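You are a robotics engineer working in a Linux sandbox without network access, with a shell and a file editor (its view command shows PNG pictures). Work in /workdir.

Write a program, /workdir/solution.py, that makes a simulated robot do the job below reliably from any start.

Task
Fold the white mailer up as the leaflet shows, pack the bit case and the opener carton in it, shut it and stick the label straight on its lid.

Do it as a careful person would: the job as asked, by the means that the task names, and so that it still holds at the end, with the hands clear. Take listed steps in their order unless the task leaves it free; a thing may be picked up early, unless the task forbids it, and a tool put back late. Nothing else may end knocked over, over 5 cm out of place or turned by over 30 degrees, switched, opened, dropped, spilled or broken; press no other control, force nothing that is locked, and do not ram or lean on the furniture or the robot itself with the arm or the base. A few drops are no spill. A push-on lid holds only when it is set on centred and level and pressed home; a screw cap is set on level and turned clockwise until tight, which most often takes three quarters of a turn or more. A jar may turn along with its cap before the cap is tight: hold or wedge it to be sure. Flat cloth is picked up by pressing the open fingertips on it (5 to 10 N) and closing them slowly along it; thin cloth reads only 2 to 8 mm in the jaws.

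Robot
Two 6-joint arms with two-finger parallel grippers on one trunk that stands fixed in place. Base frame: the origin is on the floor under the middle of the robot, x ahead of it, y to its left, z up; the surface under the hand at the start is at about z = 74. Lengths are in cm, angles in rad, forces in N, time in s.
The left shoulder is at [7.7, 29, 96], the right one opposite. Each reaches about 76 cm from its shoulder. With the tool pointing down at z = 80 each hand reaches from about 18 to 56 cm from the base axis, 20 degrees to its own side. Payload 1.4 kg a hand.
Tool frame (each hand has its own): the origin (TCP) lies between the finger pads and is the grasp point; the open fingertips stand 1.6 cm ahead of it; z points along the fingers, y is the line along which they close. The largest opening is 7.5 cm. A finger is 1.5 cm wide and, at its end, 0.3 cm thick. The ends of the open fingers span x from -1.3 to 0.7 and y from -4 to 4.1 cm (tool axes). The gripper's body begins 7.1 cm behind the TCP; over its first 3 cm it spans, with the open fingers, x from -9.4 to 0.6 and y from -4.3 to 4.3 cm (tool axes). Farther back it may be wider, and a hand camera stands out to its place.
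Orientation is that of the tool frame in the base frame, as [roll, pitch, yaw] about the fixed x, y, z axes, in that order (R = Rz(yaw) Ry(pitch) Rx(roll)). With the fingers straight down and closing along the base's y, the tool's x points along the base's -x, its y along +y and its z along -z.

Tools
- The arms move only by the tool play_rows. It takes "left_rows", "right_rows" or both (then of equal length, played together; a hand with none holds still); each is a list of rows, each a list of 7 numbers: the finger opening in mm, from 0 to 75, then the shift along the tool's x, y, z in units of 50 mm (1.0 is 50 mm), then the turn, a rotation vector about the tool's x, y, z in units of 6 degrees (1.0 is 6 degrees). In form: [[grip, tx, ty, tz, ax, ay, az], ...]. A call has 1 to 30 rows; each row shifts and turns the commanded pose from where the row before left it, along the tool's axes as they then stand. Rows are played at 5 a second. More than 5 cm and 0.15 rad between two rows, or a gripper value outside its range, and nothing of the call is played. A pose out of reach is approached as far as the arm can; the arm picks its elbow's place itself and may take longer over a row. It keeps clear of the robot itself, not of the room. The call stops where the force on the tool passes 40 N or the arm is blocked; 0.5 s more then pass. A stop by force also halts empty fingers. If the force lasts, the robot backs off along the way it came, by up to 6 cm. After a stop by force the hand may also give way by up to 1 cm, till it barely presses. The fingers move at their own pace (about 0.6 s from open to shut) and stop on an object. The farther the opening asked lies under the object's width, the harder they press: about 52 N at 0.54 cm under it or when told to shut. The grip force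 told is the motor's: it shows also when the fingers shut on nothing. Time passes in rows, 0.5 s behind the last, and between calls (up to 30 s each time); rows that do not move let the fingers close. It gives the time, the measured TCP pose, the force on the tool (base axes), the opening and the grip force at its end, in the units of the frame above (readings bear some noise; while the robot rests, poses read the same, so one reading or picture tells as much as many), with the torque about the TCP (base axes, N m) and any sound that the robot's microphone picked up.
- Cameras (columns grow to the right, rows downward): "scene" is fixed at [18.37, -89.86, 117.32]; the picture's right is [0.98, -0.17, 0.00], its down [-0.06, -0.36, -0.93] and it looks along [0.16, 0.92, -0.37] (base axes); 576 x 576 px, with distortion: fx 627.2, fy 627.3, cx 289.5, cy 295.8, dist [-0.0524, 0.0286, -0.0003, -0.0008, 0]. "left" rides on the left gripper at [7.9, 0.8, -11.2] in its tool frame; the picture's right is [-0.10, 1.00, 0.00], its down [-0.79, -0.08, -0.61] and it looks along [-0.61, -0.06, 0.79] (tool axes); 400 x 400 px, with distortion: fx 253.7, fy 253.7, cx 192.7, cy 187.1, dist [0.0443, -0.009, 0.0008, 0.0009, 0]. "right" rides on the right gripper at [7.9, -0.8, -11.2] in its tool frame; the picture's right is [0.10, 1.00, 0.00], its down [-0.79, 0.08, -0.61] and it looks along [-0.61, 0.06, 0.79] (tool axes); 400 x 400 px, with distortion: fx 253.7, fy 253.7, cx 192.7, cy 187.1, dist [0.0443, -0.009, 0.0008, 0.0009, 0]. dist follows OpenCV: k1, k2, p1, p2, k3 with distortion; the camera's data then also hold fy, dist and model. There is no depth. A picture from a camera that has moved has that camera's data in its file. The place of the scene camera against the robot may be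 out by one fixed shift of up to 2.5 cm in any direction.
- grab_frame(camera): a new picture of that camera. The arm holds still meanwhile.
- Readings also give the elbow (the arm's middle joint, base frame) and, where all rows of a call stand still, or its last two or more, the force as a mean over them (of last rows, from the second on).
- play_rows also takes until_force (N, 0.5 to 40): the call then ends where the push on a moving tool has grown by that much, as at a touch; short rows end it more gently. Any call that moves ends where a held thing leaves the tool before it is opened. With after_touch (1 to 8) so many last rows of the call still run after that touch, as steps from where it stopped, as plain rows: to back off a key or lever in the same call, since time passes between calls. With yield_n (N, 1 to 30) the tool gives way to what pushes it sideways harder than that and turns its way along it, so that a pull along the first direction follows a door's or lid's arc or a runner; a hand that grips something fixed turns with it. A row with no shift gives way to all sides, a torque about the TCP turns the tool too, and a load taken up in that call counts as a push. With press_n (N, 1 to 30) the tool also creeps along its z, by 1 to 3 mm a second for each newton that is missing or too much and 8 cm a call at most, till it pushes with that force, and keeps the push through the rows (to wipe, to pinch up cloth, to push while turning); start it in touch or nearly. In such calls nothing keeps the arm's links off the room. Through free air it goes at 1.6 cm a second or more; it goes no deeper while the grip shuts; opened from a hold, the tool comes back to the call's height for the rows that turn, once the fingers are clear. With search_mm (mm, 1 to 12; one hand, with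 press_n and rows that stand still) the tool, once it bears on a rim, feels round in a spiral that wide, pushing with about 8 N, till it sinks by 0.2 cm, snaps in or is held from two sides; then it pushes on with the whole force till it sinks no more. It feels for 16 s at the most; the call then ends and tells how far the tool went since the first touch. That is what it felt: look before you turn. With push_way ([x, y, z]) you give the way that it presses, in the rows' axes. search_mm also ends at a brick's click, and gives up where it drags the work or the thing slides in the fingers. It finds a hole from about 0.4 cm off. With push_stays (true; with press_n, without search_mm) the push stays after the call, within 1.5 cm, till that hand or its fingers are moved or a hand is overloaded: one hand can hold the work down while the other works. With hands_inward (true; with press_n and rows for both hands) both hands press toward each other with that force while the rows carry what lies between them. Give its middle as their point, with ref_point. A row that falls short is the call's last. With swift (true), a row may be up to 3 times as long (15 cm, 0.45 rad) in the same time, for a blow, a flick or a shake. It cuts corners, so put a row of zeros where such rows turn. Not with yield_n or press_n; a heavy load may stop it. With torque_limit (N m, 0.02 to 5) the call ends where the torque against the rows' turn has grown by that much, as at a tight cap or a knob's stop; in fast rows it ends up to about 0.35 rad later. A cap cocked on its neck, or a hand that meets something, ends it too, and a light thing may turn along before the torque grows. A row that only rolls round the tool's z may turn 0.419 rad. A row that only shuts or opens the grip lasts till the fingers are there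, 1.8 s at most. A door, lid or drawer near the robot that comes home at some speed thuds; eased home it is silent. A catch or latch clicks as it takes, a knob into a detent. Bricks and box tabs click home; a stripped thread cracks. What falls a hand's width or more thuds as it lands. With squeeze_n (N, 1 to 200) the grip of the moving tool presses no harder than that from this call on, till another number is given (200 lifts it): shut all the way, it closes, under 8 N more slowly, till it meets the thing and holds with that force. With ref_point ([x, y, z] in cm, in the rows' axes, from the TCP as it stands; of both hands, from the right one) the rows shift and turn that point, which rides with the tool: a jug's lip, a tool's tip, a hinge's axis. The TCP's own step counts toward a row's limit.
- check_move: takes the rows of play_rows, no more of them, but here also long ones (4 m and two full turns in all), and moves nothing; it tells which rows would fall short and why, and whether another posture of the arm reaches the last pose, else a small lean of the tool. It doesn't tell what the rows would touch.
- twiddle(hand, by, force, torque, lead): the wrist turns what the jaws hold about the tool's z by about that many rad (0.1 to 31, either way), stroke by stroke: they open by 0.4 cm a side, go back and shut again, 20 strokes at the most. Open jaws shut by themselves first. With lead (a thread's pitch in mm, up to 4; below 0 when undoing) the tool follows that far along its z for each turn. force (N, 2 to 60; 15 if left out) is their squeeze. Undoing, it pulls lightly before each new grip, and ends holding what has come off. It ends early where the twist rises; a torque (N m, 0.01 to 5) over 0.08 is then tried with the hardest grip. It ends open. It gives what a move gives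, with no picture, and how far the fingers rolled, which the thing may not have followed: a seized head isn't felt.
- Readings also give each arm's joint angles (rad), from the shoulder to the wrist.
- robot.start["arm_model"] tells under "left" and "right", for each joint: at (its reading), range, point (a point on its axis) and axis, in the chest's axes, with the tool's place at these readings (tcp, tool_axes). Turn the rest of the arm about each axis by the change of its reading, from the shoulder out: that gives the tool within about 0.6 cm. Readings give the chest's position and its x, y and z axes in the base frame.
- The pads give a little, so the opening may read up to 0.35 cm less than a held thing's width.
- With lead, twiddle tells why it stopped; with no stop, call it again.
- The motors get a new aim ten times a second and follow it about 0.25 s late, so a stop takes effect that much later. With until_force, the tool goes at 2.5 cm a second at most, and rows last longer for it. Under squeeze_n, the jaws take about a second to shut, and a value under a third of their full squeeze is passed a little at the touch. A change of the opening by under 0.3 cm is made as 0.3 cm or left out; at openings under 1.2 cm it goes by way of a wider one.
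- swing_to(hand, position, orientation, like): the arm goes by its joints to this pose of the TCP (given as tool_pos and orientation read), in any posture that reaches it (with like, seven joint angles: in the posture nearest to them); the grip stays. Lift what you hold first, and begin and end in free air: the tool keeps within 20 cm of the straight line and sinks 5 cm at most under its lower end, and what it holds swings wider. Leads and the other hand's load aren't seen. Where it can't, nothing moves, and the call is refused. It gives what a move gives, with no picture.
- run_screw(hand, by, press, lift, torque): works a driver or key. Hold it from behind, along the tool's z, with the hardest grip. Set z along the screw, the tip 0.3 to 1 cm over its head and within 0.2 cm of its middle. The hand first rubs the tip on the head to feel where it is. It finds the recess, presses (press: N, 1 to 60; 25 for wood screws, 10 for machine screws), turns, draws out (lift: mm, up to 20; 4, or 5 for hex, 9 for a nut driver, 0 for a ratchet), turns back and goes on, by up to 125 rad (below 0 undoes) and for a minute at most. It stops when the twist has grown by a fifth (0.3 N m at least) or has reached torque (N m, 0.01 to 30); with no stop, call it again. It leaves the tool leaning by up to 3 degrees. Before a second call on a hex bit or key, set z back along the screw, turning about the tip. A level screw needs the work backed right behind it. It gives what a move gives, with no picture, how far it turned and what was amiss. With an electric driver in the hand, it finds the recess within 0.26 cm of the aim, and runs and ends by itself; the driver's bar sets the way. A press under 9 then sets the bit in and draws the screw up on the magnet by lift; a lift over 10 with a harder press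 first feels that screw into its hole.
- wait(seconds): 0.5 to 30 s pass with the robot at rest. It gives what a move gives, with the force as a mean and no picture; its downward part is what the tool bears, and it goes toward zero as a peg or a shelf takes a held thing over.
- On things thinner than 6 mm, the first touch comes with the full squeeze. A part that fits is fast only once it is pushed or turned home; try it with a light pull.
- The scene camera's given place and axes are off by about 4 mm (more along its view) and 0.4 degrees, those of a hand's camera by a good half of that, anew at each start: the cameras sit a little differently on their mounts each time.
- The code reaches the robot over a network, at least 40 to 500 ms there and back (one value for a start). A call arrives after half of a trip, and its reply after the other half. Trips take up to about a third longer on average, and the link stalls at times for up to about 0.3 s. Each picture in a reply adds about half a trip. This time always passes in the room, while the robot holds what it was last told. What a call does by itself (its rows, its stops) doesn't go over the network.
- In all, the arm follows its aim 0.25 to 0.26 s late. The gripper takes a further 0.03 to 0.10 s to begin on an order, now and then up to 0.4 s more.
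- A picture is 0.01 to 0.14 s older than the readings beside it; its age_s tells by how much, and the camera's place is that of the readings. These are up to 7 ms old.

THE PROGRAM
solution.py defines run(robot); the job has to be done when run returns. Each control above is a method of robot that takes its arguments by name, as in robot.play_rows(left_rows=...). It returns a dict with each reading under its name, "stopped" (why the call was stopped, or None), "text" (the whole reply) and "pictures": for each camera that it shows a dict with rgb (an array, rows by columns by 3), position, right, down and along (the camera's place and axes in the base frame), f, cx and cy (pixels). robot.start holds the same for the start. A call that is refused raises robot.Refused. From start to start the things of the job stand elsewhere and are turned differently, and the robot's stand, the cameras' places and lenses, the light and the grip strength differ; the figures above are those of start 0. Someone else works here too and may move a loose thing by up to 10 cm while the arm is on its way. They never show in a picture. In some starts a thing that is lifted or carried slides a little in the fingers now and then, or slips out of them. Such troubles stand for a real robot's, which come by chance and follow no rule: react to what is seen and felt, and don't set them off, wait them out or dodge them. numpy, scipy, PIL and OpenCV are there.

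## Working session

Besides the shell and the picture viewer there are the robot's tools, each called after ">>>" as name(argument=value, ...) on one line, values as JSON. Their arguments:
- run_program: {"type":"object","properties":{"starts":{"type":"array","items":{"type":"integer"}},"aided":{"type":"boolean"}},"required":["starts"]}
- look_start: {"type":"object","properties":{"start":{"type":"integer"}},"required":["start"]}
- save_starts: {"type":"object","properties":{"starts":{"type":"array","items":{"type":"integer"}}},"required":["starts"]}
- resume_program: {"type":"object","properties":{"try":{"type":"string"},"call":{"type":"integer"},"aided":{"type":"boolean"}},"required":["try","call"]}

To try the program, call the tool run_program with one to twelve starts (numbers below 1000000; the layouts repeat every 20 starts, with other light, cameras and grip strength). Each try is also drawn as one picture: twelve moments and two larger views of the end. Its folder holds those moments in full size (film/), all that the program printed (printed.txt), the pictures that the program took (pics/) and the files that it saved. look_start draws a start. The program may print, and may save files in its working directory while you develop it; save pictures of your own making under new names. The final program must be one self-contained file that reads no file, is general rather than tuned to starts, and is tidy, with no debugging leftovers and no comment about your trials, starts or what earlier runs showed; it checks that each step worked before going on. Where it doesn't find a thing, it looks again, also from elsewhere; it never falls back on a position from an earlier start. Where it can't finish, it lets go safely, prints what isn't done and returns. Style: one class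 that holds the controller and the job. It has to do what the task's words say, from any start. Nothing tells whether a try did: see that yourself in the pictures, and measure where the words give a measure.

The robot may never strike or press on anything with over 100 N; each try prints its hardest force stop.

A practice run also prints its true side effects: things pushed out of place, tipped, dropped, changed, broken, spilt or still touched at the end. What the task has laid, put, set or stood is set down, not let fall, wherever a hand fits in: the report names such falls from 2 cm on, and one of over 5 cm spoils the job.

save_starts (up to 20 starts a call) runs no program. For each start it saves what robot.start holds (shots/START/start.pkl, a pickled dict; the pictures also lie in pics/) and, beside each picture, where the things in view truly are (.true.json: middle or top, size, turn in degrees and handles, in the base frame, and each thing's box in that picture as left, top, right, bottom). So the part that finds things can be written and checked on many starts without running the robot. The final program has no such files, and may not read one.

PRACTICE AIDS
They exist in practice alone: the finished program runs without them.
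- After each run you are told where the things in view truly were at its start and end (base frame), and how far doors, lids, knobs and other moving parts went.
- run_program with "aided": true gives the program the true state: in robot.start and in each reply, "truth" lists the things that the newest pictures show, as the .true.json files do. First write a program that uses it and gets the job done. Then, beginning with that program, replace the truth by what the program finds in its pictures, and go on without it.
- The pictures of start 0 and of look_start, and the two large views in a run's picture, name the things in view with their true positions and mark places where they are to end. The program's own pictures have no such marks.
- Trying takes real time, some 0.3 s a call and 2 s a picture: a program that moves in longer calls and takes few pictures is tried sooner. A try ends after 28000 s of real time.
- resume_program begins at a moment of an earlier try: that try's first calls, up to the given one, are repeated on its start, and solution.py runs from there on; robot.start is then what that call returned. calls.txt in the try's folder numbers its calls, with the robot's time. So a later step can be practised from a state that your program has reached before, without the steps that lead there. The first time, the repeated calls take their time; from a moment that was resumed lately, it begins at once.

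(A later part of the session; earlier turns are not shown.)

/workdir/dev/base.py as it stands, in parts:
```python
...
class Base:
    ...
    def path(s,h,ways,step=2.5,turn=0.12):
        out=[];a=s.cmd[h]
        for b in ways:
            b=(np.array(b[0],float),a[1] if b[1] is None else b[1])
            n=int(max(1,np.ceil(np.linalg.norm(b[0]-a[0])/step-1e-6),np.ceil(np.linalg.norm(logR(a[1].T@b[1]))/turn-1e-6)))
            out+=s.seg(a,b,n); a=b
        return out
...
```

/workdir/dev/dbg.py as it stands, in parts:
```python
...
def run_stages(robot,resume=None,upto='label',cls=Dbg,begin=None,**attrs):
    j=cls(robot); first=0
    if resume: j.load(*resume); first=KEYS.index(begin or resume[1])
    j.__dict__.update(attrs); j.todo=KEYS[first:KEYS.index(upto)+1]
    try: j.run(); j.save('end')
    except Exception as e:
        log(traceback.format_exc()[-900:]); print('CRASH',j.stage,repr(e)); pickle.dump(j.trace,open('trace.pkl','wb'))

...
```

```bash
cd /workdir && cat > solution.py <<'E'
import sys; sys.path.insert(0,'/workdir/dev')
from dbg import run_stages
def run(robot): run_stages(robot)
E
cat sum.sh; df -h /workdir | tail -1; du -sh runs
```

```text
#!/bin/bash
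# sum.sh RUN : stages, failures and label result for every start of a run
for d in /workdir/runs/$1_start*; do echo "## ${d##*/}: $(grep '^==' $d/log.txt | awk '{printf "%s:%s ",$2,$4}')"; grep -h '^!!!!\|^LABEL\|^HOLD\|leant\|thud\|Traceback' $d/log.txt | cut -c1-${W:-190} | head -${N:-12}; done
/dev/vda        252G  8.8G   73G  11% /
7.0G	runs
```

>>> run_program(starts=[33,66,77,53,86,97,80,81,82,84,85,87], aided=true)

```text
start 33: the program ran to its end; ended at 909 s after 491 calls; force stops 0; side effects: none; picture: runs/128_start33/film.png
truly, at the start (base frame, cm): white mailer middle [29.1, -16.5, 74.1], turned -91.0 degrees; bit case middle [28.8, 18.5, 74.9], turned -10.0 degrees; white mailer inside top [29.5, -16.5, 74.3], turned -91.0 degrees; opener carton middle [45.7, 14.4, 74.9], turned 13.0 degrees; label middle [41.2, -51.6, 81.5], turned -70.0 degrees; white mailer left inner wall middle [29.3, 2.9, 74.1], turned to 0.0 degrees (shut 90.0, open 0.0); white mailer left wall top middle [29.3, -0.5, 74.1], turned to 0.0 degrees (shut 90.0, open 0.0); white mailer left outer wall middle [29.2, -4.0, 74.1], turned to -0.0 degrees (shut 90.0, open 0.0); white mailer left front ear middle [20.8, -5.0, 74.1], turned to -0.0 degrees (shut 90.0, open 0.0); white mailer right outer wall middle [28.9, -29.0, 74.1], turned to -0.0 degrees (shut 90.0, open 0.0); white mailer left back ear middle [37.6, -5.2, 74.1], turned to 0.0 degrees (shut 90.0, open 0.0); white mailer right back ear middle [37.3, -28.0, 74.1], turned to 0.0 degrees (shut 90.0, open 0.0); white mailer right wall top middle [28.9, -32.5, 74.1], turned to 0.0 degrees (shut 90.0, open 0.0); white mailer back wall middle [37.6, -16.6, 74.1], turned to -0.0 degrees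 (shut 90.0, open 0.0); white mailer right front ear middle [20.5, -27.8, 74.1], turned to -0.0 degrees (shut 90.0, open 0.0); white mailer right inner wall middle [28.8, -35.9, 74.1], turned to 0.0 degrees (shut 90.0, open 0.0)
truly, at the end (base frame, cm): white mailer middle [38.6, 9.6, 74.1], turned -79.0 degrees; label middle [39.4, 8.0, 80.4], turned -79.0 degrees; white mailer right wall top middle [40.3, 0.8, 80.5], turned to 79.7 degrees (shut 90.0, open 0.0); white mailer left wall top middle [36.8, 18.5, 80.5], turned to 79.3 degrees (shut 90.0, open 0.0); white mailer right outer wall middle [40.4, 0.5, 77.3], turned to 89.6 degrees (shut 90.0, open 0.0); white mailer left outer wall middle [36.8, 18.8, 77.3], turned to 89.6 degrees (shut 90.0, open 0.0); white mailer right inner wall middle [40.2, 1.2, 77.5], turned to 99.5 degrees (shut 90.0, open 0.0); white mailer left inner wall middle [36.9, 18.1, 77.5], turned to 100.0 degrees (shut 90.0, open 0.0); white mailer right lid wing middle [40.3, 1.8, 77.9], turned to 95.3 degrees (shut 90.0, open 0.0); white mailer left lid wing middle [37.3, 17.4, 77.9], turned to 97.5 degrees (shut 90.0, open 0.0); white mailer lid middle [38.7, 9.7, 80.2], turned to 92.2 degrees (shut 90.0, open 0.0); white mailer tuck flap middle [33.6, 8.7, 77.2], turned to 87.3 degrees (shut 90.0, open 0.0); white mailer front wall middle [33.2, 8.6, 77.3], turned to 88.8 degrees (shut 90.0, open 0.0); white mailer back wall middle [43.9, 10.7, 77.3], turned to 90.3 degrees (shut 90.0, open 0.0); white mailer leaflet middle [70.8, -7.2, 87.3], turned -85.0 degrees; label feeder middle [45.2, -50.1, 77.7], turned -70.0 degrees
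truly, parts that move: white mailer left inner wall turns from 90 (shut) to 0 (open) degrees: 0 at the start, 0 to 118.9 on the way, 100 at the end; white mailer left wall top turns from 90 (shut) to 0 (open) degrees: 0 at the start, 0 to 81 on the way, 79.3 at the end; white mailer left outer wall turns from 90 (shut) to 0 (open) degrees: -0 at the start, -0 to 90.4 on the way, 89.6 at the end; white mailer left front ear turns from 90 (shut) to 0 (open) degrees: -0 at the start, -69.3 to 145 on the way, 89.5 at the end; white mailer right outer wall turns from 90 (shut) to 0 (open) degrees: -0 at the start, -0 to 90.4 on the way, 89.6 at the end; white mailer left back ear turns from 90 (shut) to 0 (open) degrees: 0 at the start, -76.8 to 143.3 on the way, 89.5 at the end; white mailer right back ear turns from 90 (shut) to 0 (open) degrees: 0 at the start, -76.8 to 151.1 on the way, 89.5 at the end; white mailer right wall top turns from 90 (shut) to 0 (open) degrees: 0 at the start, 0 to 89.4 on the way, 79.7 at the end

start 66: the program ran to its end; ended at 936 s after 453 calls; force stops 0; side effects: none; picture: runs/128_start66/film.png
truly, at the start (base frame, cm): white mailer middle [41.3, 2.1, 74.1], turned -99.0 degrees; bit case middle [46.5, 39.4, 74.9], turned 10.0 degrees; white mailer inside top [41.7, 2.0, 74.3], turned -99.0 degrees; opener carton middle [61.0, 43.5, 74.9], turned -23.0 degrees; label middle [52.9, -28.0, 81.5], turned -86.0 degrees; white mailer right front ear middle [31.3, -7.9, 74.1], turned to -0.0 degrees (shut 90.0, open 0.0); white mailer front wall middle [32.9, 3.3, 74.1], turned to 0.0 degrees (shut 90.0, open 0.0); white mailer right outer wall middle [39.4, -10.3, 74.1], turned to -0.0 degrees (shut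 90.0, open 0.0); white mailer right wall top middle [38.9, -13.7, 74.1], turned to 0.0 degrees (shut 90.0, open 0.0); white mailer right inner wall middle [38.4, -17.1, 74.1], turned to 0.0 degrees (shut 90.0, open 0.0); white mailer left front ear middle [34.7, 14.6, 74.1], turned to -0.0 degrees (shut 90.0, open 0.0); white mailer left inner wall middle [44.2, 21.3, 74.1], turned to 0.0 degrees (shut 90.0, open 0.0); white mailer left wall top middle [43.7, 17.9, 74.1], turned to 0.0 degrees (shut 90.0, open 0.0); white mailer left outer wall middle [43.1, 14.4, 74.1], turned to -0.0 degrees (shut 90.0, open 0.0); white mailer right back ear middle [47.9, -10.4, 74.1], turned to 0.0 degrees (shut 90.0, open 0.0); white mailer back wall middle [49.8, 0.8, 74.1], turned to -0.0 degrees (shut 90.0, open 0.0)
truly, at the end (base frame, cm): label middle [39.0, 8.9, 80.4], turned -79.0 degrees; white mailer right wall top middle [40.5, 1.8, 80.5], turned to 80.1 degrees (shut 90.0, open 0.0); white mailer left wall top middle [37.0, 19.5, 80.5], turned to 79.0 degrees (shut 90.0, open 0.0); white mailer right outer wall middle [40.6, 1.4, 77.3], turned to 89.6 degrees (shut 90.0, open 0.0); white mailer left outer wall middle [37.0, 19.8, 77.3], turned to 89.7 degrees (shut 90.0, open 0.0); white mailer right inner wall middle [40.5, 2.1, 77.5], turned to 99.1 degrees (shut 90.0, open 0.0); white mailer right lid wing middle [40.6, 2.7, 77.9], turned to 93.0 degrees (shut 90.0, open 0.0); white mailer left inner wall middle [37.1, 19.1, 77.5], turned to 100.3 degrees (shut 90.0, open 0.0); white mailer left lid wing middle [37.5, 18.4, 77.9], turned to 97.8 degrees (shut 90.0, open 0.0); white mailer lid middle [38.9, 10.6, 80.2], turned to 92.3 degrees (shut 90.0, open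 0.0); white mailer tuck flap middle [33.8, 9.6, 77.2], turned to 87.2 degrees (shut 90.0, open 0.0); white mailer front wall middle [33.4, 9.6, 77.3], turned to 89.0 degrees (shut 90.0, open 0.0); label feeder middle [57.2, -27.7, 77.7], turned -86.0 degrees; white mailer back wall middle [44.1, 11.7, 77.3], turned to 90.2 degrees (shut 90.0, open 0.0)
truly, parts that move: white mailer right front ear turns from 90 (shut) to 0 (open) degrees: -0 at the start, -70.1 to 143.7 on the way, 89.5 at the end; white mailer front wall turns from 90 (shut) to 0 (open) degrees: 0 at the start, -0.8 to 158.6 on the way, 89 at the end; white mailer right outer wall turns from 90 (shut) to 0 (open) degrees: -0 at the start, -0 to 90.4 on the way, 89.6 at the end; white mailer right wall top turns from 90 (shut) to 0 (open) degrees: 0 at the start, 0 to 91.9 on the way, 80.1 at the end; white mailer right inner wall turns from 90 (shut) to 0 (open) degrees: 0 at the start, 0 to 110.3 on the way, 99.1 at the end; white mailer left front ear turns from 90 (shut) to 0 (open) degrees: -0 at the start, -70.1 to 142.8 on the way, 89.5 at the end; white mailer left inner wall turns from 90 (shut) to 0 (open) degrees: 0 at the start, 0 to 117.5 on the way, 100.3 at the end; white mailer left wall top turns from 90 (shut) to 0 (open) degrees: 0 at the start, 0 to 86.6 on the way, 79 at the end

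start 77: the program ran to its end; ended at 932 s after 508 calls; force stops 0; side effects: none; picture: runs/128_start77/film.png
truly, at the start (base frame, cm): white mailer middle [31.2, -1.3, 74.1], turned -100.0 degrees; bit case middle [27.2, 28.8, 74.9], turned -17.0 degrees; white mailer inside top [31.6, -1.4, 74.3], turned -100.0 degrees; opener carton middle [43.7, 27.7, 74.9], turned -177.0 degrees; label middle [44.2, -35.1, 81.5], turned -123.0 degrees; white mailer left inner wall middle [34.6, 17.8, 74.1], turned to 0.0 degrees (shut 90.0, open 0.0); white mailer left wall top middle [34.0, 14.4, 74.1], turned to 0.0 degrees (shut 90.0, open 0.0); white mailer left outer wall middle [33.4, 11.0, 74.1], turned to -0.0 degrees (shut 90.0, open 0.0); white mailer left back ear middle [41.5, 8.4, 74.1], turned to 0.0 degrees (shut 90.0, open 0.0); white mailer left front ear middle [24.9, 11.4, 74.1], turned to -0.0 degrees (shut 90.0, open 0.0); white mailer left lid wing middle [49.8, 6.1, 74.1], turned to 0.0 degrees (shut 90.0, open 0.0); white mailer right front ear middle [21.0, -11.0, 74.1], turned to -0.0 degrees (shut 90.0, open 0.0); white mailer right outer wall middle [29.1, -13.6, 74.1], turned to -0.0 degrees (shut 90.0, open 0.0); white mailer right wall top middle [28.4, -17.0, 74.1], turned to 0.0 degrees (shut 90.0, open 0.0); white mailer front wall middle [22.8, 0.2, 74.1], turned to 0.0 degrees (shut 90.0, open 0.0); white mailer back wall middle [39.7, -2.8, 74.1], turned to -0.0 degrees (shut 90.0, open 0.0)
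truly, at the end (base frame, cm): white mailer middle [39.6, 8.4, 74.1], turned -80.0 degrees; label middle [39.1, 6.6, 80.4], turned -79.0 degrees; white mailer right wall top middle [41.1, -0.4, 80.5], turned to 79.7 degrees (shut 90.0, open 0.0); white mailer left wall top middle [38.1, 17.3, 80.5], turned to 78.8 degrees (shut 90.0, open 0.0); white mailer right outer wall middle [41.2, -0.8, 77.3], turned to 89.6 degrees (shut 90.0, open 0.0); white mailer left outer wall middle [38.0, 17.7, 77.3], turned to 89.7 degrees (shut 90.0, open 0.0); white mailer right inner wall middle [41.1, -0.1, 77.5], turned to 99.5 degrees (shut 90.0, open 0.0); white mailer left inner wall middle [38.2, 17.0, 77.5], turned to 100.4 degrees (shut 90.0, open 0.0); white mailer right lid wing middle [41.0, 0.7, 77.9], turned to 98.6 degrees (shut 90.0, open 0.0); white mailer lid middle [39.6, 8.4, 80.2], turned to 91.3 degrees (shut 90.0, open 0.0); white mailer front wall middle [34.2, 7.5, 77.3], turned to 89.1 degrees (shut 90.0, open 0.0); white mailer tuck flap middle [34.5, 7.6, 77.2], turned to 88.3 degrees (shut 90.0, open 0.0); white mailer back wall middle [44.9, 9.3, 77.3], turned to 91.2 degrees (shut 90.0, open 0.0); label feeder middle [47.8, -37.5, 77.7], turned -123.0 degrees; white mailer leaflet middle [72.2, -2.5, 87.3], turned -105.0 degrees
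truly, parts that move: white mailer left inner wall turns from 90 (shut) to 0 (open) degrees: 0 at the start, 0 to 117.8 on the way, 100.4 at the end; white mailer left wall top turns from 90 (shut) to 0 (open) degrees: 0 at the start, 0 to 80.6 on the way, 78.8 at the end; white mailer left outer wall turns from 90 (shut) to 0 (open) degrees: -0 at the start, -0 to 90.4 on the way, 89.7 at the end; white mailer left back ear turns from 90 (shut) to 0 (open) degrees: 0 at the start, -74.8 to 144.7 on the way, 89.5 at the end; white mailer left front ear turns from 90 (shut) to 0 (open) degrees: -0 at the start, -70.6 to 143.1 on the way, 89.5 at the end; white mailer left lid wing turns from 90 (shut) to 0 (open) degrees: 0 at the start, 0 to 160.2 on the way, 93.6 at the end; white mailer right front ear turns from 90 (shut) to 0 (open) degrees: -0 at the start, -70.6 to 144.9 on the way, 89.5 at the end; white mailer right outer wall turns from 90 (shut) to 0 (open) degrees: -0 at the start, -0 to 90.4 on the way, 89.6 at the end
Trying to pack the bit case: the bit case slipped from the fingers.

start 53: the program ran to its end; ended at 761 s after 480 calls; force stops 0; side effects: none; picture: runs/128_start53/film.png
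truly, at the start (base frame, cm): white mailer middle [29.1, -16.5, 74.1], turned -91.0 degrees; bit case middle [28.8, 18.5, 74.9], turned -10.0 degrees; white mailer inside top [29.5, -16.5, 74.3], turned -91.0 degrees; opener carton middle [45.7, 14.4, 74.9], turned 13.0 degrees; label middle [41.2, -51.6, 81.5], turned -70.0 degrees; white mailer right outer wall middle [28.9, -29.0, 74.1], turned to -0.0 degrees (shut 90.0, open 0.0); white mailer right wall top middle [28.9, -32.5, 74.1], turned to 0.0 degrees (shut 90.0, open 0.0); white mailer right front ear middle [20.5, -27.8, 74.1], turned to -0.0 degrees (shut 90.0, open 0.0); white mailer right inner wall middle [28.8, -35.9, 74.1], turned to 0.0 degrees (shut 90.0, open 0.0); white mailer right back ear middle [37.3, -28.0, 74.1], turned to 0.0 degrees (shut 90.0, open 0.0); white mailer left inner wall middle [29.3, 2.9, 74.1], turned to 0.0 degrees (shut 90.0, open 0.0); white mailer left wall top middle [29.3, -0.5, 74.1], turned to 0.0 degrees (shut 90.0, open 0.0); white mailer left outer wall middle [29.2, -4.0, 74.1], turned to -0.0 degrees (shut 90.0, open 0.0); white mailer front wall middle [20.6, -16.4, 74.1], turned to 0.0 degrees (shut 90.0, open 0.0); white mailer back wall middle [37.6, -16.6, 74.1], turned to -0.0 degrees (shut 90.0, open 0.0); white mailer left front ear middle [20.8, -5.0, 74.1], turned to -0.0 degrees (shut 90.0, open 0.0)
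truly, at the end (base frame, cm): label middle [39.0, 8.3, 80.4], turned -80.0 degrees; white mailer right wall top middle [39.7, 0.9, 80.5], turned to 79.7 degrees (shut 90.0, open 0.0); white mailer left wall top middle [36.5, 18.6, 80.5], turned to 79.2 degrees (shut 90.0, open 0.0); white mailer right outer wall middle [39.8, 0.6, 77.3], turned to 89.6 degrees (shut 90.0, open 0.0); white mailer left outer wall middle [36.4, 19.0, 77.3], turned to 89.7 degrees (shut 90.0, open 0.0); white mailer right inner wall middle [39.7, 1.3, 77.5], turned to 99.5 degrees (shut 90.0, open 0.0); white mailer right lid wing middle [39.7, 1.9, 77.9], turned to 94.2 degrees (shut 90.0, open 0.0); white mailer left inner wall middle [36.5, 18.3, 77.5], turned to 100.0 degrees (shut 90.0, open 0.0); white mailer left lid wing middle [36.9, 17.5, 77.9], turned to 98.6 degrees (shut 90.0, open 0.0); white mailer lid middle [38.2, 9.8, 80.2], turned to 92.0 degrees (shut 90.0, open 0.0); white mailer tuck flap middle [33.1, 8.9, 77.2], turned to 87.5 degrees (shut 90.0, open 0.0); white mailer front wall middle [32.8, 8.8, 77.3], turned to 89.8 degrees (shut 90.0, open 0.0); white mailer back wall middle [43.4, 10.8, 77.3], turned to 90.5 degrees (shut 90.0, open 0.0); white mailer leaflet middle [70.8, -7.2, 87.3], turned -85.0 degrees; label feeder middle [45.2, -50.1, 77.7], turned -70.0 degrees
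truly, parts that move: white mailer right outer wall turns from 90 (shut) to 0 (open) degrees: -0 at the start, -0 to 90.4 on the way, 89.6 at the end; white mailer right wall top turns from 90 (shut) to 0 (open) degrees: 0 at the start, 0 to 89.6 on the way, 79.7 at the end; white mailer right front ear turns from 90 (shut) to 0 (open) degrees: -0 at the start, -69.9 to 144.8 on the way, 89.5 at the end; white mailer right inner wall turns from 90 (shut) to 0 (open) degrees: 0 at the start, 0 to 117.2 on the way, 99.5 at the end; white mailer right back ear turns from 90 (shut) to 0 (open) degrees: 0 at the start, -76.1 to 151.4 on the way, 89.5 at the end; white mailer left inner wall turns from 90 (shut) to 0 (open) degrees: 0 at the start, 0 to 118.2 on the way, 100 at the end; white mailer left wall top turns from 90 (shut) to 0 (open) degrees: 0 at the start, 0 to 83.2 on the way, 79.2 at the end; white mailer left outer wall turns from 90 (shut) to 0 (open) degrees: -0 at the start, -0 to 90.4 on the way, 89.7 at the end

start 86: the program ran to its end; ended at 796 s after 492 calls; force stops 0; side effects: none; picture: runs/128_start86/film.png
truly, at the start (base frame, cm): white mailer middle [41.3, 2.1, 74.1], turned -99.0 degrees; bit case middle [46.5, 39.4, 74.9], turned 10.0 degrees; white mailer inside top [41.7, 2.0, 74.3], turned -99.0 degrees; opener carton middle [61.0, 43.5, 74.9], turned -23.0 degrees; label middle [52.9, -28.0, 81.5], turned -86.0 degrees; white mailer left inner wall middle [44.2, 21.3, 74.1], turned to 0.0 degrees (shut 90.0, open 0.0); white mailer left wall top middle [43.7, 17.9, 74.1], turned to 0.0 degrees (shut 90.0, open 0.0); white mailer left front ear middle [34.7, 14.6, 74.1], turned to -0.0 degrees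 (shut 90.0, open 0.0); white mailer left outer wall middle [43.1, 14.4, 74.1], turned to -0.0 degrees (shut 90.0, open 0.0); white mailer left back ear middle [51.3, 12.1, 74.1], turned to 0.0 degrees (shut 90.0, open 0.0); white mailer front wall middle [32.9, 3.3, 74.1], turned to 0.0 degrees (shut 90.0, open 0.0); white mailer right inner wall middle [38.4, -17.1, 74.1], turned to 0.0 degrees (shut 90.0, open 0.0); white mailer back wall middle [49.8, 0.8, 74.1], turned to -0.0 degrees (shut 90.0, open 0.0); white mailer left lid wing middle [59.6, 10.0, 74.1], turned to 0.0 degrees (shut 90.0, open 0.0); white mailer right wall top middle [38.9, -13.7, 74.1], turned to 0.0 degrees (shut 90.0, open 0.0); label feeder middle [57.2, -27.7, 77.7], turned -86.0 degrees
truly, at the end (base frame, cm): white mailer middle [40.2, 8.9, 74.1], turned -83.0 degrees; label middle [40.3, 7.5, 80.4], turned -83.0 degrees; white mailer right wall top middle [41.3, 0.0, 80.5], turned to 79.6 degrees (shut 90.0, open 0.0); white mailer left wall top middle [39.1, 17.9, 80.5], turned to 78.0 degrees (shut 90.0, open 0.0); white mailer right outer wall middle [41.3, -0.3, 77.3], turned to 89.6 degrees (shut 90.0, open 0.0); white mailer left outer wall middle [39.0, 18.2, 77.3], turned to 89.7 degrees (shut 90.0, open 0.0); white mailer right inner wall middle [41.2, 0.4, 77.5], turned to 99.6 degrees (shut 90.0, open 0.0); white mailer left inner wall middle [39.1, 17.5, 77.5], turned to 101.2 degrees (shut 90.0, open 0.0); white mailer right lid wing middle [41.3, 1.1, 77.9], turned to 97.2 degrees (shut 90.0, open 0.0); white mailer left lid wing middle [39.3, 16.8, 77.9], turned to 97.0 degrees (shut 90.0, open 0.0); white mailer lid middle [40.2, 9.0, 80.2], turned to 91.3 degrees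 (shut 90.0, open 0.0); label feeder middle [57.2, -27.7, 77.7], turned -86.0 degrees; white mailer tuck flap middle [35.1, 8.3, 77.2], turned to 88.3 degrees (shut 90.0, open 0.0); white mailer front wall middle [34.8, 8.3, 77.3], turned to 89.1 degrees (shut 90.0, open 0.0); white mailer back wall middle [45.5, 9.6, 77.3], turned to 91.2 degrees (shut 90.0, open 0.0)
truly, parts that move: white mailer left inner wall turns from 90 (shut) to 0 (open) degrees: 0 at the start, 0 to 119 on the way, 101.2 at the end; white mailer left wall top turns from 90 (shut) to 0 (open) degrees: 0 at the start, 0 to 80.4 on the way, 78 at the end; white mailer left front ear turns from 90 (shut) to 0 (open) degrees: -0 at the start, -69.3 to 142 on the way, 89.5 at the end; white mailer left outer wall turns from 90 (shut) to 0 (open) degrees: -0 at the start, -0 to 90.4 on the way, 89.7 at the end; white mailer left back ear turns from 90 (shut) to 0 (open) degrees: 0 at the start, -76 to 145.4 on the way, 89.5 at the end; white mailer front wall turns from 90 (shut) to 0 (open) degrees: 0 at the start, -4.8 to 158.3 on the way, 89.1 at the end; white mailer right inner wall turns from 90 (shut) to 0 (open) degrees: 0 at the start, 0 to 117.9 on the way, 99.6 at the end; white mailer back wall turns from 90 (shut) to 0 (open) degrees: -0 at the start, -0 to 162.2 on the way, 91.2 at the end
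Trying to fold the wings: the opener carton has slid under a wing.

start 97: the program ran to its end; ended at 728 s after 482 calls; force stops 0; side effects: none; picture: runs/128_start97/film.png
truly, at the start (base frame, cm): white mailer middle [31.2, -1.3, 74.1], turned -100.0 degrees; bit case middle [27.2, 28.8, 74.9], turned -17.0 degrees; white mailer inside top [31.6, -1.4, 74.3], turned -100.0 degrees; opener carton middle [43.7, 27.7, 74.9], turned -177.0 degrees; label middle [44.2, -35.1, 81.5], turned -123.0 degrees; white mailer right outer wall middle [29.1, -13.6, 74.1], turned to -0.0 degrees (shut 90.0, open 0.0); white mailer right back ear middle [37.5, -14.0, 74.1], turned to 0.0 degrees (shut 90.0, open 0.0); white mailer right wall top middle [28.4, -17.0, 74.1], turned to 0.0 degrees (shut 90.0, open 0.0); white mailer right inner wall middle [27.8, -20.4, 74.1], turned to 0.0 degrees (shut 90.0, open 0.0); white mailer right front ear middle [21.0, -11.0, 74.1], turned to -0.0 degrees (shut 90.0, open 0.0); white mailer back wall middle [39.7, -2.8, 74.1], turned to -0.0 degrees (shut 90.0, open 0.0); white mailer front wall middle [22.8, 0.2, 74.1], turned to 0.0 degrees (shut 90.0, open 0.0); white mailer right lid wing middle [46.1, -14.6, 74.1], turned to 0.0 degrees (shut 90.0, open 0.0); white mailer lid middle [47.9, -4.3, 74.1], turned to -0.0 degrees (shut 90.0, open 0.0); white mailer left wall top middle [34.0, 14.4, 74.1], turned to 0.0 degrees (shut 90.0, open 0.0); white mailer left inner wall middle [34.6, 17.8, 74.1], turned to 0.0 degrees (shut 90.0, open 0.0)
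truly, at the end (base frame, cm): white mailer middle [39.0, 10.3, 74.1], turned -79.0 degrees; label middle [38.9, 8.5, 80.4], turned -80.0 degrees; white mailer right wall top middle [40.6, 1.5, 80.5], turned to 79.5 degrees (shut 90.0, open 0.0); white mailer left wall top middle [37.3, 19.2, 80.5], turned to 78.6 degrees (shut 90.0, open 0.0); white mailer right outer wall middle [40.7, 1.1, 77.3], turned to 89.7 degrees (shut 90.0, open 0.0); white mailer left outer wall middle [37.2, 19.5, 77.3], turned to 89.7 degrees (shut 90.0, open 0.0); white mailer right inner wall middle [40.6, 1.8, 77.5], turned to 99.7 degrees (shut 90.0, open 0.0); white mailer right lid wing middle [40.6, 2.3, 77.9], turned to 89.9 degrees (shut 90.0, open 0.0); white mailer left inner wall middle [37.3, 18.8, 77.5], turned to 100.6 degrees (shut 90.0, open 0.0); white mailer lid middle [39.0, 10.3, 80.2], turned to 91.3 degrees (shut 90.0, open 0.0); white mailer tuck flap middle [33.9, 9.4, 77.2], turned to 88.3 degrees (shut 90.0, open 0.0); white mailer front wall middle [33.6, 9.3, 77.3], turned to 89.1 degrees (shut 90.0, open 0.0); white mailer back wall middle [44.2, 11.3, 77.3], turned to 91.2 degrees (shut 90.0, open 0.0); label feeder middle [47.8, -37.5, 77.7], turned -123.0 degrees; white mailer leaflet middle [72.2, -2.5, 87.3], turned -105.0 degrees
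truly, parts that move: white mailer right outer wall turns from 90 (shut) to 0 (open) degrees: -0 at the start, -0 to 90.4 on the way, 89.7 at the end; white mailer right back ear turns from 90 (shut) to 0 (open) degrees: 0 at the start, -75.3 to 150.9 on the way, 89.5 at the end; white mailer right wall top turns from 90 (shut) to 0 (open) degrees: 0 at the start, 0 to 88.8 on the way, 79.5 at the end; white mailer right inner wall turns from 90 (shut) to 0 (open) degrees: 0 at the start, 0 to 117.9 on the way, 99.7 at the end; white mailer right front ear turns from 90 (shut) to 0 (open) degrees: -0 at the start, -71.4 to 144 on the way, 89.5 at the end; white mailer back wall turns from 90 (shut) to 0 (open) degrees: -0 at the start, -0 to 162.2 on the way, 91.2 at the end; white mailer front wall turns from 90 (shut) to 0 (open) degrees: 0 at the start, 0 to 159 on the way, 89.1 at the end; white mailer right lid wing turns from 90 (shut) to 0 (open) degrees: 0 at the start, 0 to 157.1 on the way, 89.9 at the end

start 80: the program ran to its end; ended at 742 s after 464 calls; force stops 0; side effects: none; picture: runs/128_start80/film.png
truly, at the start (base frame, cm): white mailer middle [29.2, -3.4, 74.1], turned -81.0 degrees; bit case middle [27.1, 31.7, 74.9], turned 56.0 degrees; white mailer inside top [29.6, -3.3, 74.3], turned -81.0 degrees; opener carton middle [38.4, 27.7, 74.9], turned 87.0 degrees; label middle [36.3, -43.3, 81.5], turned -115.0 degrees; white mailer right outer wall middle [31.0, -15.8, 74.1], turned to -0.0 degrees (shut 90.0, open 0.0); white mailer right wall top middle [31.6, -19.2, 74.1], turned to 0.0 degrees (shut 90.0, open 0.0); white mailer right back ear middle [39.2, -13.4, 74.1], turned to 0.0 degrees (shut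 90.0, open 0.0); white mailer right front ear middle [22.6, -15.9, 74.1], turned to -0.0 degrees (shut 90.0, open 0.0); white mailer right inner wall middle [32.1, -22.6, 74.1], turned to 0.0 degrees (shut 90.0, open 0.0); white mailer left back ear middle [35.8, 9.1, 74.1], turned to 0.0 degrees (shut 90.0, open 0.0); white mailer left inner wall middle [26.3, 15.8, 74.1], turned to 0.0 degrees (shut 90.0, open 0.0); white mailer left wall top middle [26.8, 12.4, 74.1], turned to 0.0 degrees (shut 90.0, open 0.0); white mailer left lid wing middle [44.4, 9.5, 74.1], turned to 0.0 degrees (shut 90.0, open 0.0); white mailer left outer wall middle [27.3, 9.0, 74.1], turned to -0.0 degrees (shut 90.0, open 0.0); white mailer back wall middle [37.6, -2.1, 74.1], turned to -0.0 degrees (shut 90.0, open 0.0)
truly, at the end (base frame, cm): white mailer middle [38.8, 11.2, 74.1], turned -75.0 degrees; label middle [39.1, 9.6, 80.4], turned -77.0 degrees; white mailer left wall top middle [36.5, 20.0, 80.5], turned to 78.9 degrees (shut 90.0, open 0.0); white mailer right wall top middle [41.1, 2.5, 80.5], turned to 79.7 degrees (shut 90.0, open 0.0); white mailer left outer wall middle [36.4, 20.3, 77.3], turned to 89.7 degrees (shut 90.0, open 0.0); white mailer right outer wall middle [41.2, 2.2, 77.3], turned to 89.6 degrees (shut 90.0, open 0.0); white mailer left inner wall middle [36.6, 19.6, 77.5], turned to 100.4 degrees (shut 90.0, open 0.0); white mailer right inner wall middle [41.0, 2.9, 77.5], turned to 99.5 degrees (shut 90.0, open 0.0); white mailer right lid wing middle [41.0, 3.4, 77.9], turned to 90.4 degrees (shut 90.0, open 0.0); white mailer lid middle [38.8, 11.3, 80.2], turned to 91.4 degrees (shut 90.0, open 0.0); white mailer tuck flap middle [33.8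, 9.9, 77.2], turned to 88.2 degrees (shut 90.0, open 0.0); white mailer front wall middle [33.5, 9.9, 77.3], turned to 89.2 degrees (shut 90.0, open 0.0); white mailer back wall middle [43.9, 12.6, 77.3], turned to 91.2 degrees (shut 90.0, open 0.0); white mailer leaflet middle [69.3, -0.8, 87.3], turned -84.0 degrees; label feeder middle [40.2, -45.1, 77.7], turned -115.0 degrees
truly, parts that move: white mailer right outer wall turns from 90 (shut) to 0 (open) degrees: -0 at the start, -0 to 90.4 on the way, 89.6 at the end; white mailer right wall top turns from 90 (shut) to 0 (open) degrees: 0 at the start, 0 to 88.9 on the way, 79.7 at the end; white mailer right back ear turns from 90 (shut) to 0 (open) degrees: 0 at the start, -75.2 to 146.9 on the way, 89.5 at the end; white mailer right front ear turns from 90 (shut) to 0 (open) degrees: -0 at the start, -68 to 145.1 on the way, 89.5 at the end; white mailer right inner wall turns from 90 (shut) to 0 (open) degrees: 0 at the start, 0 to 116.7 on the way, 99.5 at the end; white mailer left back ear turns from 90 (shut) to 0 (open) degrees: 0 at the start, -75.2 to 147.4 on the way, 89.5 at the end; white mailer left inner wall turns from 90 (shut) to 0 (open) degrees: 0 at the start, 0 to 119.1 on the way, 100.4 at the end; white mailer left wall top turns from 90 (shut) to 0 (open) degrees: 0 at the start, 0 to 80.2 on the way, 78.9 at the end
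Trying to make room: the bit case has moved.

start 81: the program ran to its end; ended at 780 s after 500 calls; force stops 0; side effects: none; picture: runs/128_start81/film.png
truly, at the start (base frame, cm): white mailer middle [26.1, -4.1, 74.1], turned -115.0 degrees; bit case middle [33.3, 34.1, 74.9], turned 139.0 degrees; white mailer inside top [26.4, -4.3, 74.3], turned -115.0 degrees; opener carton middle [43.6, 26.9, 74.9], turned 86.0 degrees; label middle [39.2, -40.0, 81.5], turned -74.0 degrees; white mailer left inner wall middle [34.4, 13.4, 74.1], turned to 0.0 degrees (shut 90.0, open 0.0); white mailer back wall middle [33.8, -7.8, 74.1], turned to -0.0 degrees (shut 90.0, open 0.0); white mailer right back ear middle [28.8, -18.0, 74.1], turned to 0.0 degrees (shut 90.0, open 0.0); white mailer left wall top middle [32.9, 10.3, 74.1], turned to 0.0 degrees (shut 90.0, open 0.0); white mailer lid middle [41.4, -11.4, 74.1], turned to -0.0 degrees (shut 90.0, open 0.0); white mailer left outer wall middle [31.4, 7.2, 74.1], turned to -0.0 degrees (shut 90.0, open 0.0); white mailer right lid wing middle [36.8, -20.9, 74.1], turned to 0.0 degrees (shut 90.0, open 0.0); white mailer right outer wall middle [20.7, -15.4, 74.1], turned to -0.0 degrees (shut 90.0, open 0.0); white mailer right wall top middle [19.2, -18.5, 74.1], turned to 0.0 degrees (shut 90.0, open 0.0); white mailer left front ear middle [23.3, 9.8, 74.1], turned to -0.0 degrees (shut 90.0, open 0.0); white mailer left back ear middle [38.5, 2.6, 74.1], turned to 0.0 degrees (shut 90.0, open 0.0)
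truly, at the end (base frame, cm): label middle [38.8, 8.4, 80.4], turned -82.0 degrees; white mailer right wall top middle [39.8, 1.3, 80.5], turned to 79.6 degrees (shut 90.0, open 0.0); white mailer left wall top middle [36.8, 19.1, 80.5], turned to 78.1 degrees (shut 90.0, open 0.0); white mailer right outer wall middle [39.9, 1.0, 77.3], turned to 89.6 degrees (shut 90.0, open 0.0); white mailer left outer wall middle [36.8, 19.4, 77.3], turned to 89.7 degrees (shut 90.0, open 0.0); white mailer right inner wall middle [39.8, 1.7, 77.5], turned to 99.7 degrees (shut 90.0, open 0.0); white mailer left inner wall middle [36.9, 18.7, 77.5], turned to 101.1 degrees (shut 90.0, open 0.0); white mailer right lid wing middle [39.8, 2.3, 77.9], turned to 95.1 degrees (shut 90.0, open 0.0); white mailer left lid wing middle [37.1, 18.0, 77.9], turned to 98.7 degrees (shut 90.0, open 0.0); white mailer lid middle [38.3, 10.2, 80.2], turned to 91.3 degrees (shut 90.0, open 0.0); white mailer tuck flap middle [33.3, 9.3, 77.2], turned to 88.3 degrees (shut 90.0, open 0.0); white mailer front wall middle [33.0, 9.3, 77.3], turned to 89.1 degrees (shut 90.0, open 0.0); white mailer back wall middle [43.6, 11.1, 77.3], turned to 91.2 degrees (shut 90.0, open 0.0); label feeder middle [43.4, -38.8, 77.7], turned -74.0 degrees; white mailer leaflet middle [70.5, -6.5, 87.3], turned -82.0 degrees
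truly, parts that move: white mailer left inner wall turns from 90 (shut) to 0 (open) degrees: 0 at the start, 0 to 120 on the way, 101.1 at the end; white mailer back wall turns from 90 (shut) to 0 (open) degrees: -0 at the start, -0 to 161.4 on the way, 91.2 at the end; white mailer right back ear turns from 90 (shut) to 0 (open) degrees: 0 at the start, -73.5 to 150.4 on the way, 89.5 at the end; white mailer left wall top turns from 90 (shut) to 0 (open) degrees: 0 at the start, 0 to 80.6 on the way, 78.1 at the end; white mailer lid turns from 90 (shut) to 0 (open) degrees: -0 at the start, -52.4 to 91.3 on the way, 91.3 at the end; white mailer left outer wall turns from 90 (shut) to 0 (open) degrees: -0 at the start, -0 to 90.4 on the way, 89.7 at the end; white mailer right lid wing turns from 90 (shut) to 0 (open) degrees: 0 at the start, 0 to 162.4 on the way, 95.1 at the end; white mailer right outer wall turns from 90 (shut) to 0 (open) degrees: -0 at the start, -0 to 90.4 on the way, 89.6 at the end

start 82: the program ran to its end; ended at 898 s after 528 calls; force stops 0; side effects: none; picture: runs/128_start82/film.png
truly, at the start (base frame, cm): white mailer middle [30.3, -7.4, 74.1], turned -85.0 degrees; bit case middle [33.3, 30.1, 74.9], turned -5.0 degrees; white mailer inside top [30.7, -7.3, 74.3], turned -85.0 degrees; opener carton middle [50.4, 23.4, 74.9], turned 141.0 degrees; label middle [44.4, -43.2, 81.5], turned -68.0 degrees; white mailer left wall top middle [29.0, 8.6, 74.1], turned to 0.0 degrees (shut 90.0, open 0.0); white mailer left inner wall middle [28.7, 12.0, 74.1], turned to 0.0 degrees (shut 90.0, open 0.0); white mailer left outer wall middle [29.3, 5.1, 74.1], turned to -0.0 degrees (shut 90.0, open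 0.0); white mailer left back ear middle [37.8, 4.7, 74.1], turned to 0.0 degrees (shut 90.0, open 0.0); white mailer right outer wall middle [31.4, -19.8, 74.1], turned to -0.0 degrees (shut 90.0, open 0.0); white mailer back wall middle [38.9, -6.6, 74.1], turned to -0.0 degrees (shut 90.0, open 0.0); white mailer front wall middle [21.9, -8.1, 74.1], turned to 0.0 degrees (shut 90.0, open 0.0); white mailer right back ear middle [39.7, -18.0, 74.1], turned to 0.0 degrees (shut 90.0, open 0.0); white mailer right front ear middle [22.9, -19.4, 74.1], turned to -0.0 degrees (shut 90.0, open 0.0); white mailer right wall top middle [31.7, -23.3, 74.1], turned to 0.0 degrees (shut 90.0, open 0.0); white mailer left front ear middle [21.0, 3.3, 74.1], turned to -0.0 degrees (shut 90.0, open 0.0)
truly, at the end (base frame, cm): label middle [38.1, 8.3, 80.4], turned -75.0 degrees; white mailer left wall top middle [35.3, 18.9, 80.5], turned to 78.6 degrees (shut 90.0, open 0.0); white mailer right wall top middle [40.2, 1.6, 80.5], turned to 79.8 degrees (shut 90.0, open 0.0); white mailer left outer wall middle [35.2, 19.3, 77.3], turned to 89.7 degrees (shut 90.0, open 0.0); white mailer right outer wall middle [40.3, 1.2, 77.3], turned to 89.6 degrees (shut 90.0, open 0.0); white mailer left inner wall middle [35.4, 18.6, 77.5], turned to 100.6 degrees (shut 90.0, open 0.0); white mailer right front ear middle [37.2, 0.7, 77.2], turned to 89.5 degrees (shut 90.0, open 0.0); white mailer right inner wall middle [40.1, 1.9, 77.5], turned to 99.4 degrees (shut 90.0, open 0.0); white mailer right lid wing middle [40.1, 2.6, 77.9], turned to 94.6 degrees (shut 90.0, open 0.0); white mailer left lid wing middle [35.8, 17.8, 77.9], turned to 100.2 degrees (shut 90.0, open 0.0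); white mailer lid middle [37.9, 10.3, 80.2], turned to 92.1 degrees (shut 90.0, open 0.0); white mailer tuck flap middle [32.8, 8.9, 77.2], turned to 87.4 degrees (shut 90.0, open 0.0); white mailer front wall middle [32.5, 8.8, 77.3], turned to 88.6 degrees (shut 90.0, open 0.0); white mailer back wall middle [42.9, 11.7, 77.3], turned to 90.5 degrees (shut 90.0, open 0.0); label feeder middle [48.4, -41.6, 77.7], turned -68.0 degrees; white mailer leaflet middle [75.7, -9.0, 87.3], turned -102.0 degrees
truly, parts that move: white mailer left wall top turns from 90 (shut) to 0 (open) degrees: 0 at the start, 0 to 82.1 on the way, 78.6 at the end; white mailer left inner wall turns from 90 (shut) to 0 (open) degrees: 0 at the start, 0 to 118.1 on the way, 100.6 at the end; white mailer left outer wall turns from 90 (shut) to 0 (open) degrees: -0 at the start, -0 to 90.4 on the way, 89.7 at the end; white mailer left back ear turns from 90 (shut) to 0 (open) degrees: 0 at the start, -78.7 to 149.9 on the way, 89.5 at the end; white mailer right outer wall turns from 90 (shut) to 0 (open) degrees: -0 at the start, -0 to 90.4 on the way, 89.6 at the end; white mailer back wall turns from 90 (shut) to 0 (open) degrees: -0 at the start, -0 to 163.1 on the way, 90.5 at the end; white mailer front wall turns from 90 (shut) to 0 (open) degrees: 0 at the start, 0 to 159 on the way, 88.6 at the end; white mailer right back ear turns from 90 (shut) to 0 (open) degrees: 0 at the start, -78.7 to 142.5 on the way, 89.5 at the end
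Trying to make room: the bit case slipped from the fingers.
Trying to fold the left side: a move was stopped (stopped in row 4 (right hand): the force on the tool changed by as much as was asked; the commanded pose now lies on the row's line, as far along as the tool got).

start 84: the program ran to its end; ended at 735 s after 465 calls; force stops 1, the hardest at 40 N; side effects: none; picture: runs/128_start84/film.png
truly, at the start (base frame, cm): white mailer middle [34.7, 0.9, 74.1], turned -105.0 degrees; bit case middle [33.6, 46.7, 74.9], turned 90.0 degrees; white mailer inside top [35.1, 0.8, 74.3], turned -105.0 degrees; opener carton middle [45.9, 47.5, 74.9], turned 102.0 degrees; label middle [46.3, -30.7, 81.5], turned -61.0 degrees; white mailer front wall middle [26.5, 3.1, 74.1], turned to 0.0 degrees (shut 90.0, open 0.0); white mailer right front ear middle [23.6, -7.9, 74.1], turned to -0.0 degrees (shut 90.0, open 0.0); white mailer right outer wall middle [31.5, -11.1, 74.1], turned to -0.0 degrees (shut 90.0, open 0.0); white mailer left inner wall middle [39.8, 19.7, 74.1], turned to 0.0 degrees (shut 90.0, open 0.0); white mailer left front ear middle [29.5, 14.1, 74.1], turned to -0.0 degrees (shut 90.0, open 0.0); white mailer left wall top middle [38.9, 16.4, 74.1], turned to 0.0 degrees (shut 90.0, open 0.0); white mailer right wall top middle [30.6, -14.5, 74.1], turned to 0.0 degrees (shut 90.0, open 0.0); white mailer back wall middle [43.0, -1.3, 74.1], turned to -0.0 degrees (shut 90.0, open 0.0); white mailer left outer wall middle [38.0, 13.0, 74.1], turned to -0.0 degrees (shut 90.0, open 0.0); white mailer right back ear middle [39.9, -12.2, 74.1], turned to 0.0 degrees (shut 90.0, open 0.0); white mailer right inner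 wall middle [29.7, -17.8, 74.1], turned to 0.0 degrees (shut 90.0, open 0.0)
truly, at the end (base frame, cm): white mailer middle [38.8, 10.4, 74.1], turned -79.0 degrees; label middle [39.1, 8.3, 80.4], turned -80.0 degrees; white mailer right wall top middle [40.6, 1.6, 80.5], turned to 79.7 degrees (shut 90.0, open 0.0); white mailer left wall top middle [37.1, 19.3, 80.5], turned to 79.3 degrees (shut 90.0, open 0.0); white mailer right outer wall middle [40.6, 1.2, 77.3], turned to 89.6 degrees (shut 90.0, open 0.0); white mailer left outer wall middle [37.1, 19.6, 77.3], turned to 89.6 degrees (shut 90.0, open 0.0); white mailer right inner wall middle [40.5, 1.9, 77.5], turned to 99.6 degrees (shut 90.0, open 0.0); white mailer left inner wall middle [37.2, 18.9, 77.5], turned to 100.0 degrees (shut 90.0, open 0.0); white mailer right lid wing middle [40.6, 2.6, 77.9], turned to 93.9 degrees (shut 90.0, open 0.0); white mailer left lid wing middle [37.6, 18.2, 77.9], turned to 98.3 degrees (shut 90.0, open 0.0); label feeder middle [50.0, -28.6, 77.7], turned -61.0 degrees; white mailer lid middle [39.0, 10.4, 80.2], turned to 92.6 degrees (shut 90.0, open 0.0); white mailer tuck flap middle [33.9, 9.4, 77.2], turned to 86.9 degrees (shut 90.0, open 0.0); white mailer front wall middle [33.5, 9.4, 77.3], turned to 89.3 degrees (shut 90.0, open 0.0); white mailer back wall middle [44.1, 11.4, 77.3], turned to 89.9 degrees (shut 90.0, open 0.0); white mailer leaflet middle [74.2, 19.3, 87.3], turned -86.0 degrees
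truly, parts that move: white mailer front wall turns from 90 (shut) to 0 (open) degrees: 0 at the start, 0 to 158.9 on the way, 89.3 at the end; white mailer right front ear turns from 90 (shut) to 0 (open) degrees: -0 at the start, -71.2 to 147.2 on the way, 89.5 at the end; white mailer right outer wall turns from 90 (shut) to 0 (open) degrees: -0 at the start, -0 to 90.4 on the way, 89.6 at the end; white mailer left inner wall turns from 90 (shut) to 0 (open) degrees: 0 at the start, 0 to 119.1 on the way, 100 at the end; white mailer left front ear turns from 90 (shut) to 0 (open) degrees: -0 at the start, -71.2 to 142 on the way, 89.5 at the end; white mailer left wall top turns from 90 (shut) to 0 (open) degrees: 0 at the start, 0 to 81.1 on the way, 79.3 at the end; white mailer right wall top turns from 90 (shut) to 0 (open) degrees: 0 at the start, 0 to 89.4 on the way, 79.7 at the end; white mailer back wall turns from 90 (shut) to 0 (open) degrees: -0 at the start, -0 to 160.6 on the way, 89.9 at the end

start 85: the program ran to its end; ended at 1064 s after 575 calls; force stops 0; side effects: none; picture: runs/128_start85/film.png
truly, at the start (base frame, cm): white mailer middle [28.5, -4.8, 74.1], turned -89.0 degrees; bit case middle [30.5, 33.0, 74.9], turned 9.0 degrees; white mailer inside top [28.9, -4.8, 74.3], turned -89.0 degrees; opener carton middle [42.2, 26.3, 74.9], turned 65.0 degrees; label middle [39.0, -30.0, 81.5], turned -103.0 degrees; white mailer left inner wall middle [28.2, 14.6, 74.1], turned to 0.0 degrees (shut 90.0, open 0.0); white mailer left wall top middle [28.3, 11.2, 74.1], turned to 0.0 degrees (shut 90.0, open 0.0); white mailer left back ear middle [36.8, 6.7, 74.1], turned to 0.0 degrees (shut 90.0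, open 0.0); white mailer left outer wall middle [28.3, 7.7, 74.1], turned to -0.0 degrees (shut 90.0, open 0.0); white mailer front wall middle [20.0, -4.9, 74.1], turned to 0.0 degrees (shut 90.0, open 0.0); white mailer left lid wing middle [45.3, 6.0, 74.1], turned to 0.0 degrees (shut 90.0, open 0.0); white mailer back wall middle [37.1, -4.6, 74.1], turned to -0.0 degrees (shut 90.0, open 0.0); white mailer right outer wall middle [28.7, -17.3, 74.1], turned to -0.0 degrees (shut 90.0, open 0.0); white mailer right front ear middle [20.3, -16.3, 74.1], turned to -0.0 degrees (shut 90.0, open 0.0); white mailer left front ear middle [19.9, 6.5, 74.1], turned to -0.0 degrees (shut 90.0, open 0.0); white mailer right back ear middle [37.1, -16.0, 74.1], turned to 0.0 degrees (shut 90.0, open 0.0)
truly, at the end (base frame, cm): white mailer middle [38.7, 14.3, 74.1], turned -85.0 degrees; label middle [40.2, -10.4, 74.1], turned -74.0 degrees; white mailer left wall top middle [37.9, 23.3, 80.5], turned to 78.7 degrees (shut 90.0, open 0.0); white mailer left outer wall middle [37.9, 23.7, 77.3], turned to 89.7 degrees (shut 90.0, open 0.0); white mailer left front ear middle [34.5, 23.0, 77.4], turned to 89.5 degrees (shut 90.0, open 0.0); white mailer left inner wall middle [37.9, 22.9, 77.5], turned to 100.5 degrees (shut 90.0, open 0.0); white mailer left lid wing middle [38.1, 22.2, 77.9], turned to 99.1 degrees (shut 90.0, open 0.0); white mailer right wall top middle [39.4, 5.3, 80.5], turned to 79.6 degrees (shut 90.0, open 0.0); white mailer right outer wall middle [39.4, 5.0, 77.3], turned to 89.6 degrees (shut 90.0, open 0.0); white mailer right front ear middle [36.0, 5.1, 77.4], turned to 89.5 degrees (shut 90.0, open 0.0); white mailer right inner wall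 middle [39.4, 5.7, 77.5], turned to 99.7 degrees (shut 90.0, open 0.0); white mailer right lid wing middle [39.4, 6.3, 77.9], turned to 92.4 degrees (shut 90.0, open 0.0); white mailer lid middle [38.7, 14.3, 80.2], turned to 91.3 degrees (shut 90.0, open 0.0); white mailer tuck flap middle [33.5, 13.9, 77.2], turned to 88.1 degrees (shut 90.0, open 0.0); white mailer front wall middle [32.9, 13.9, 77.2], turned to 82.7 degrees (shut 90.0, open 0.0); white mailer back wall middle [44.0, 14.8, 77.3], turned to 91.2 degrees (shut 90.0, open 0.0)
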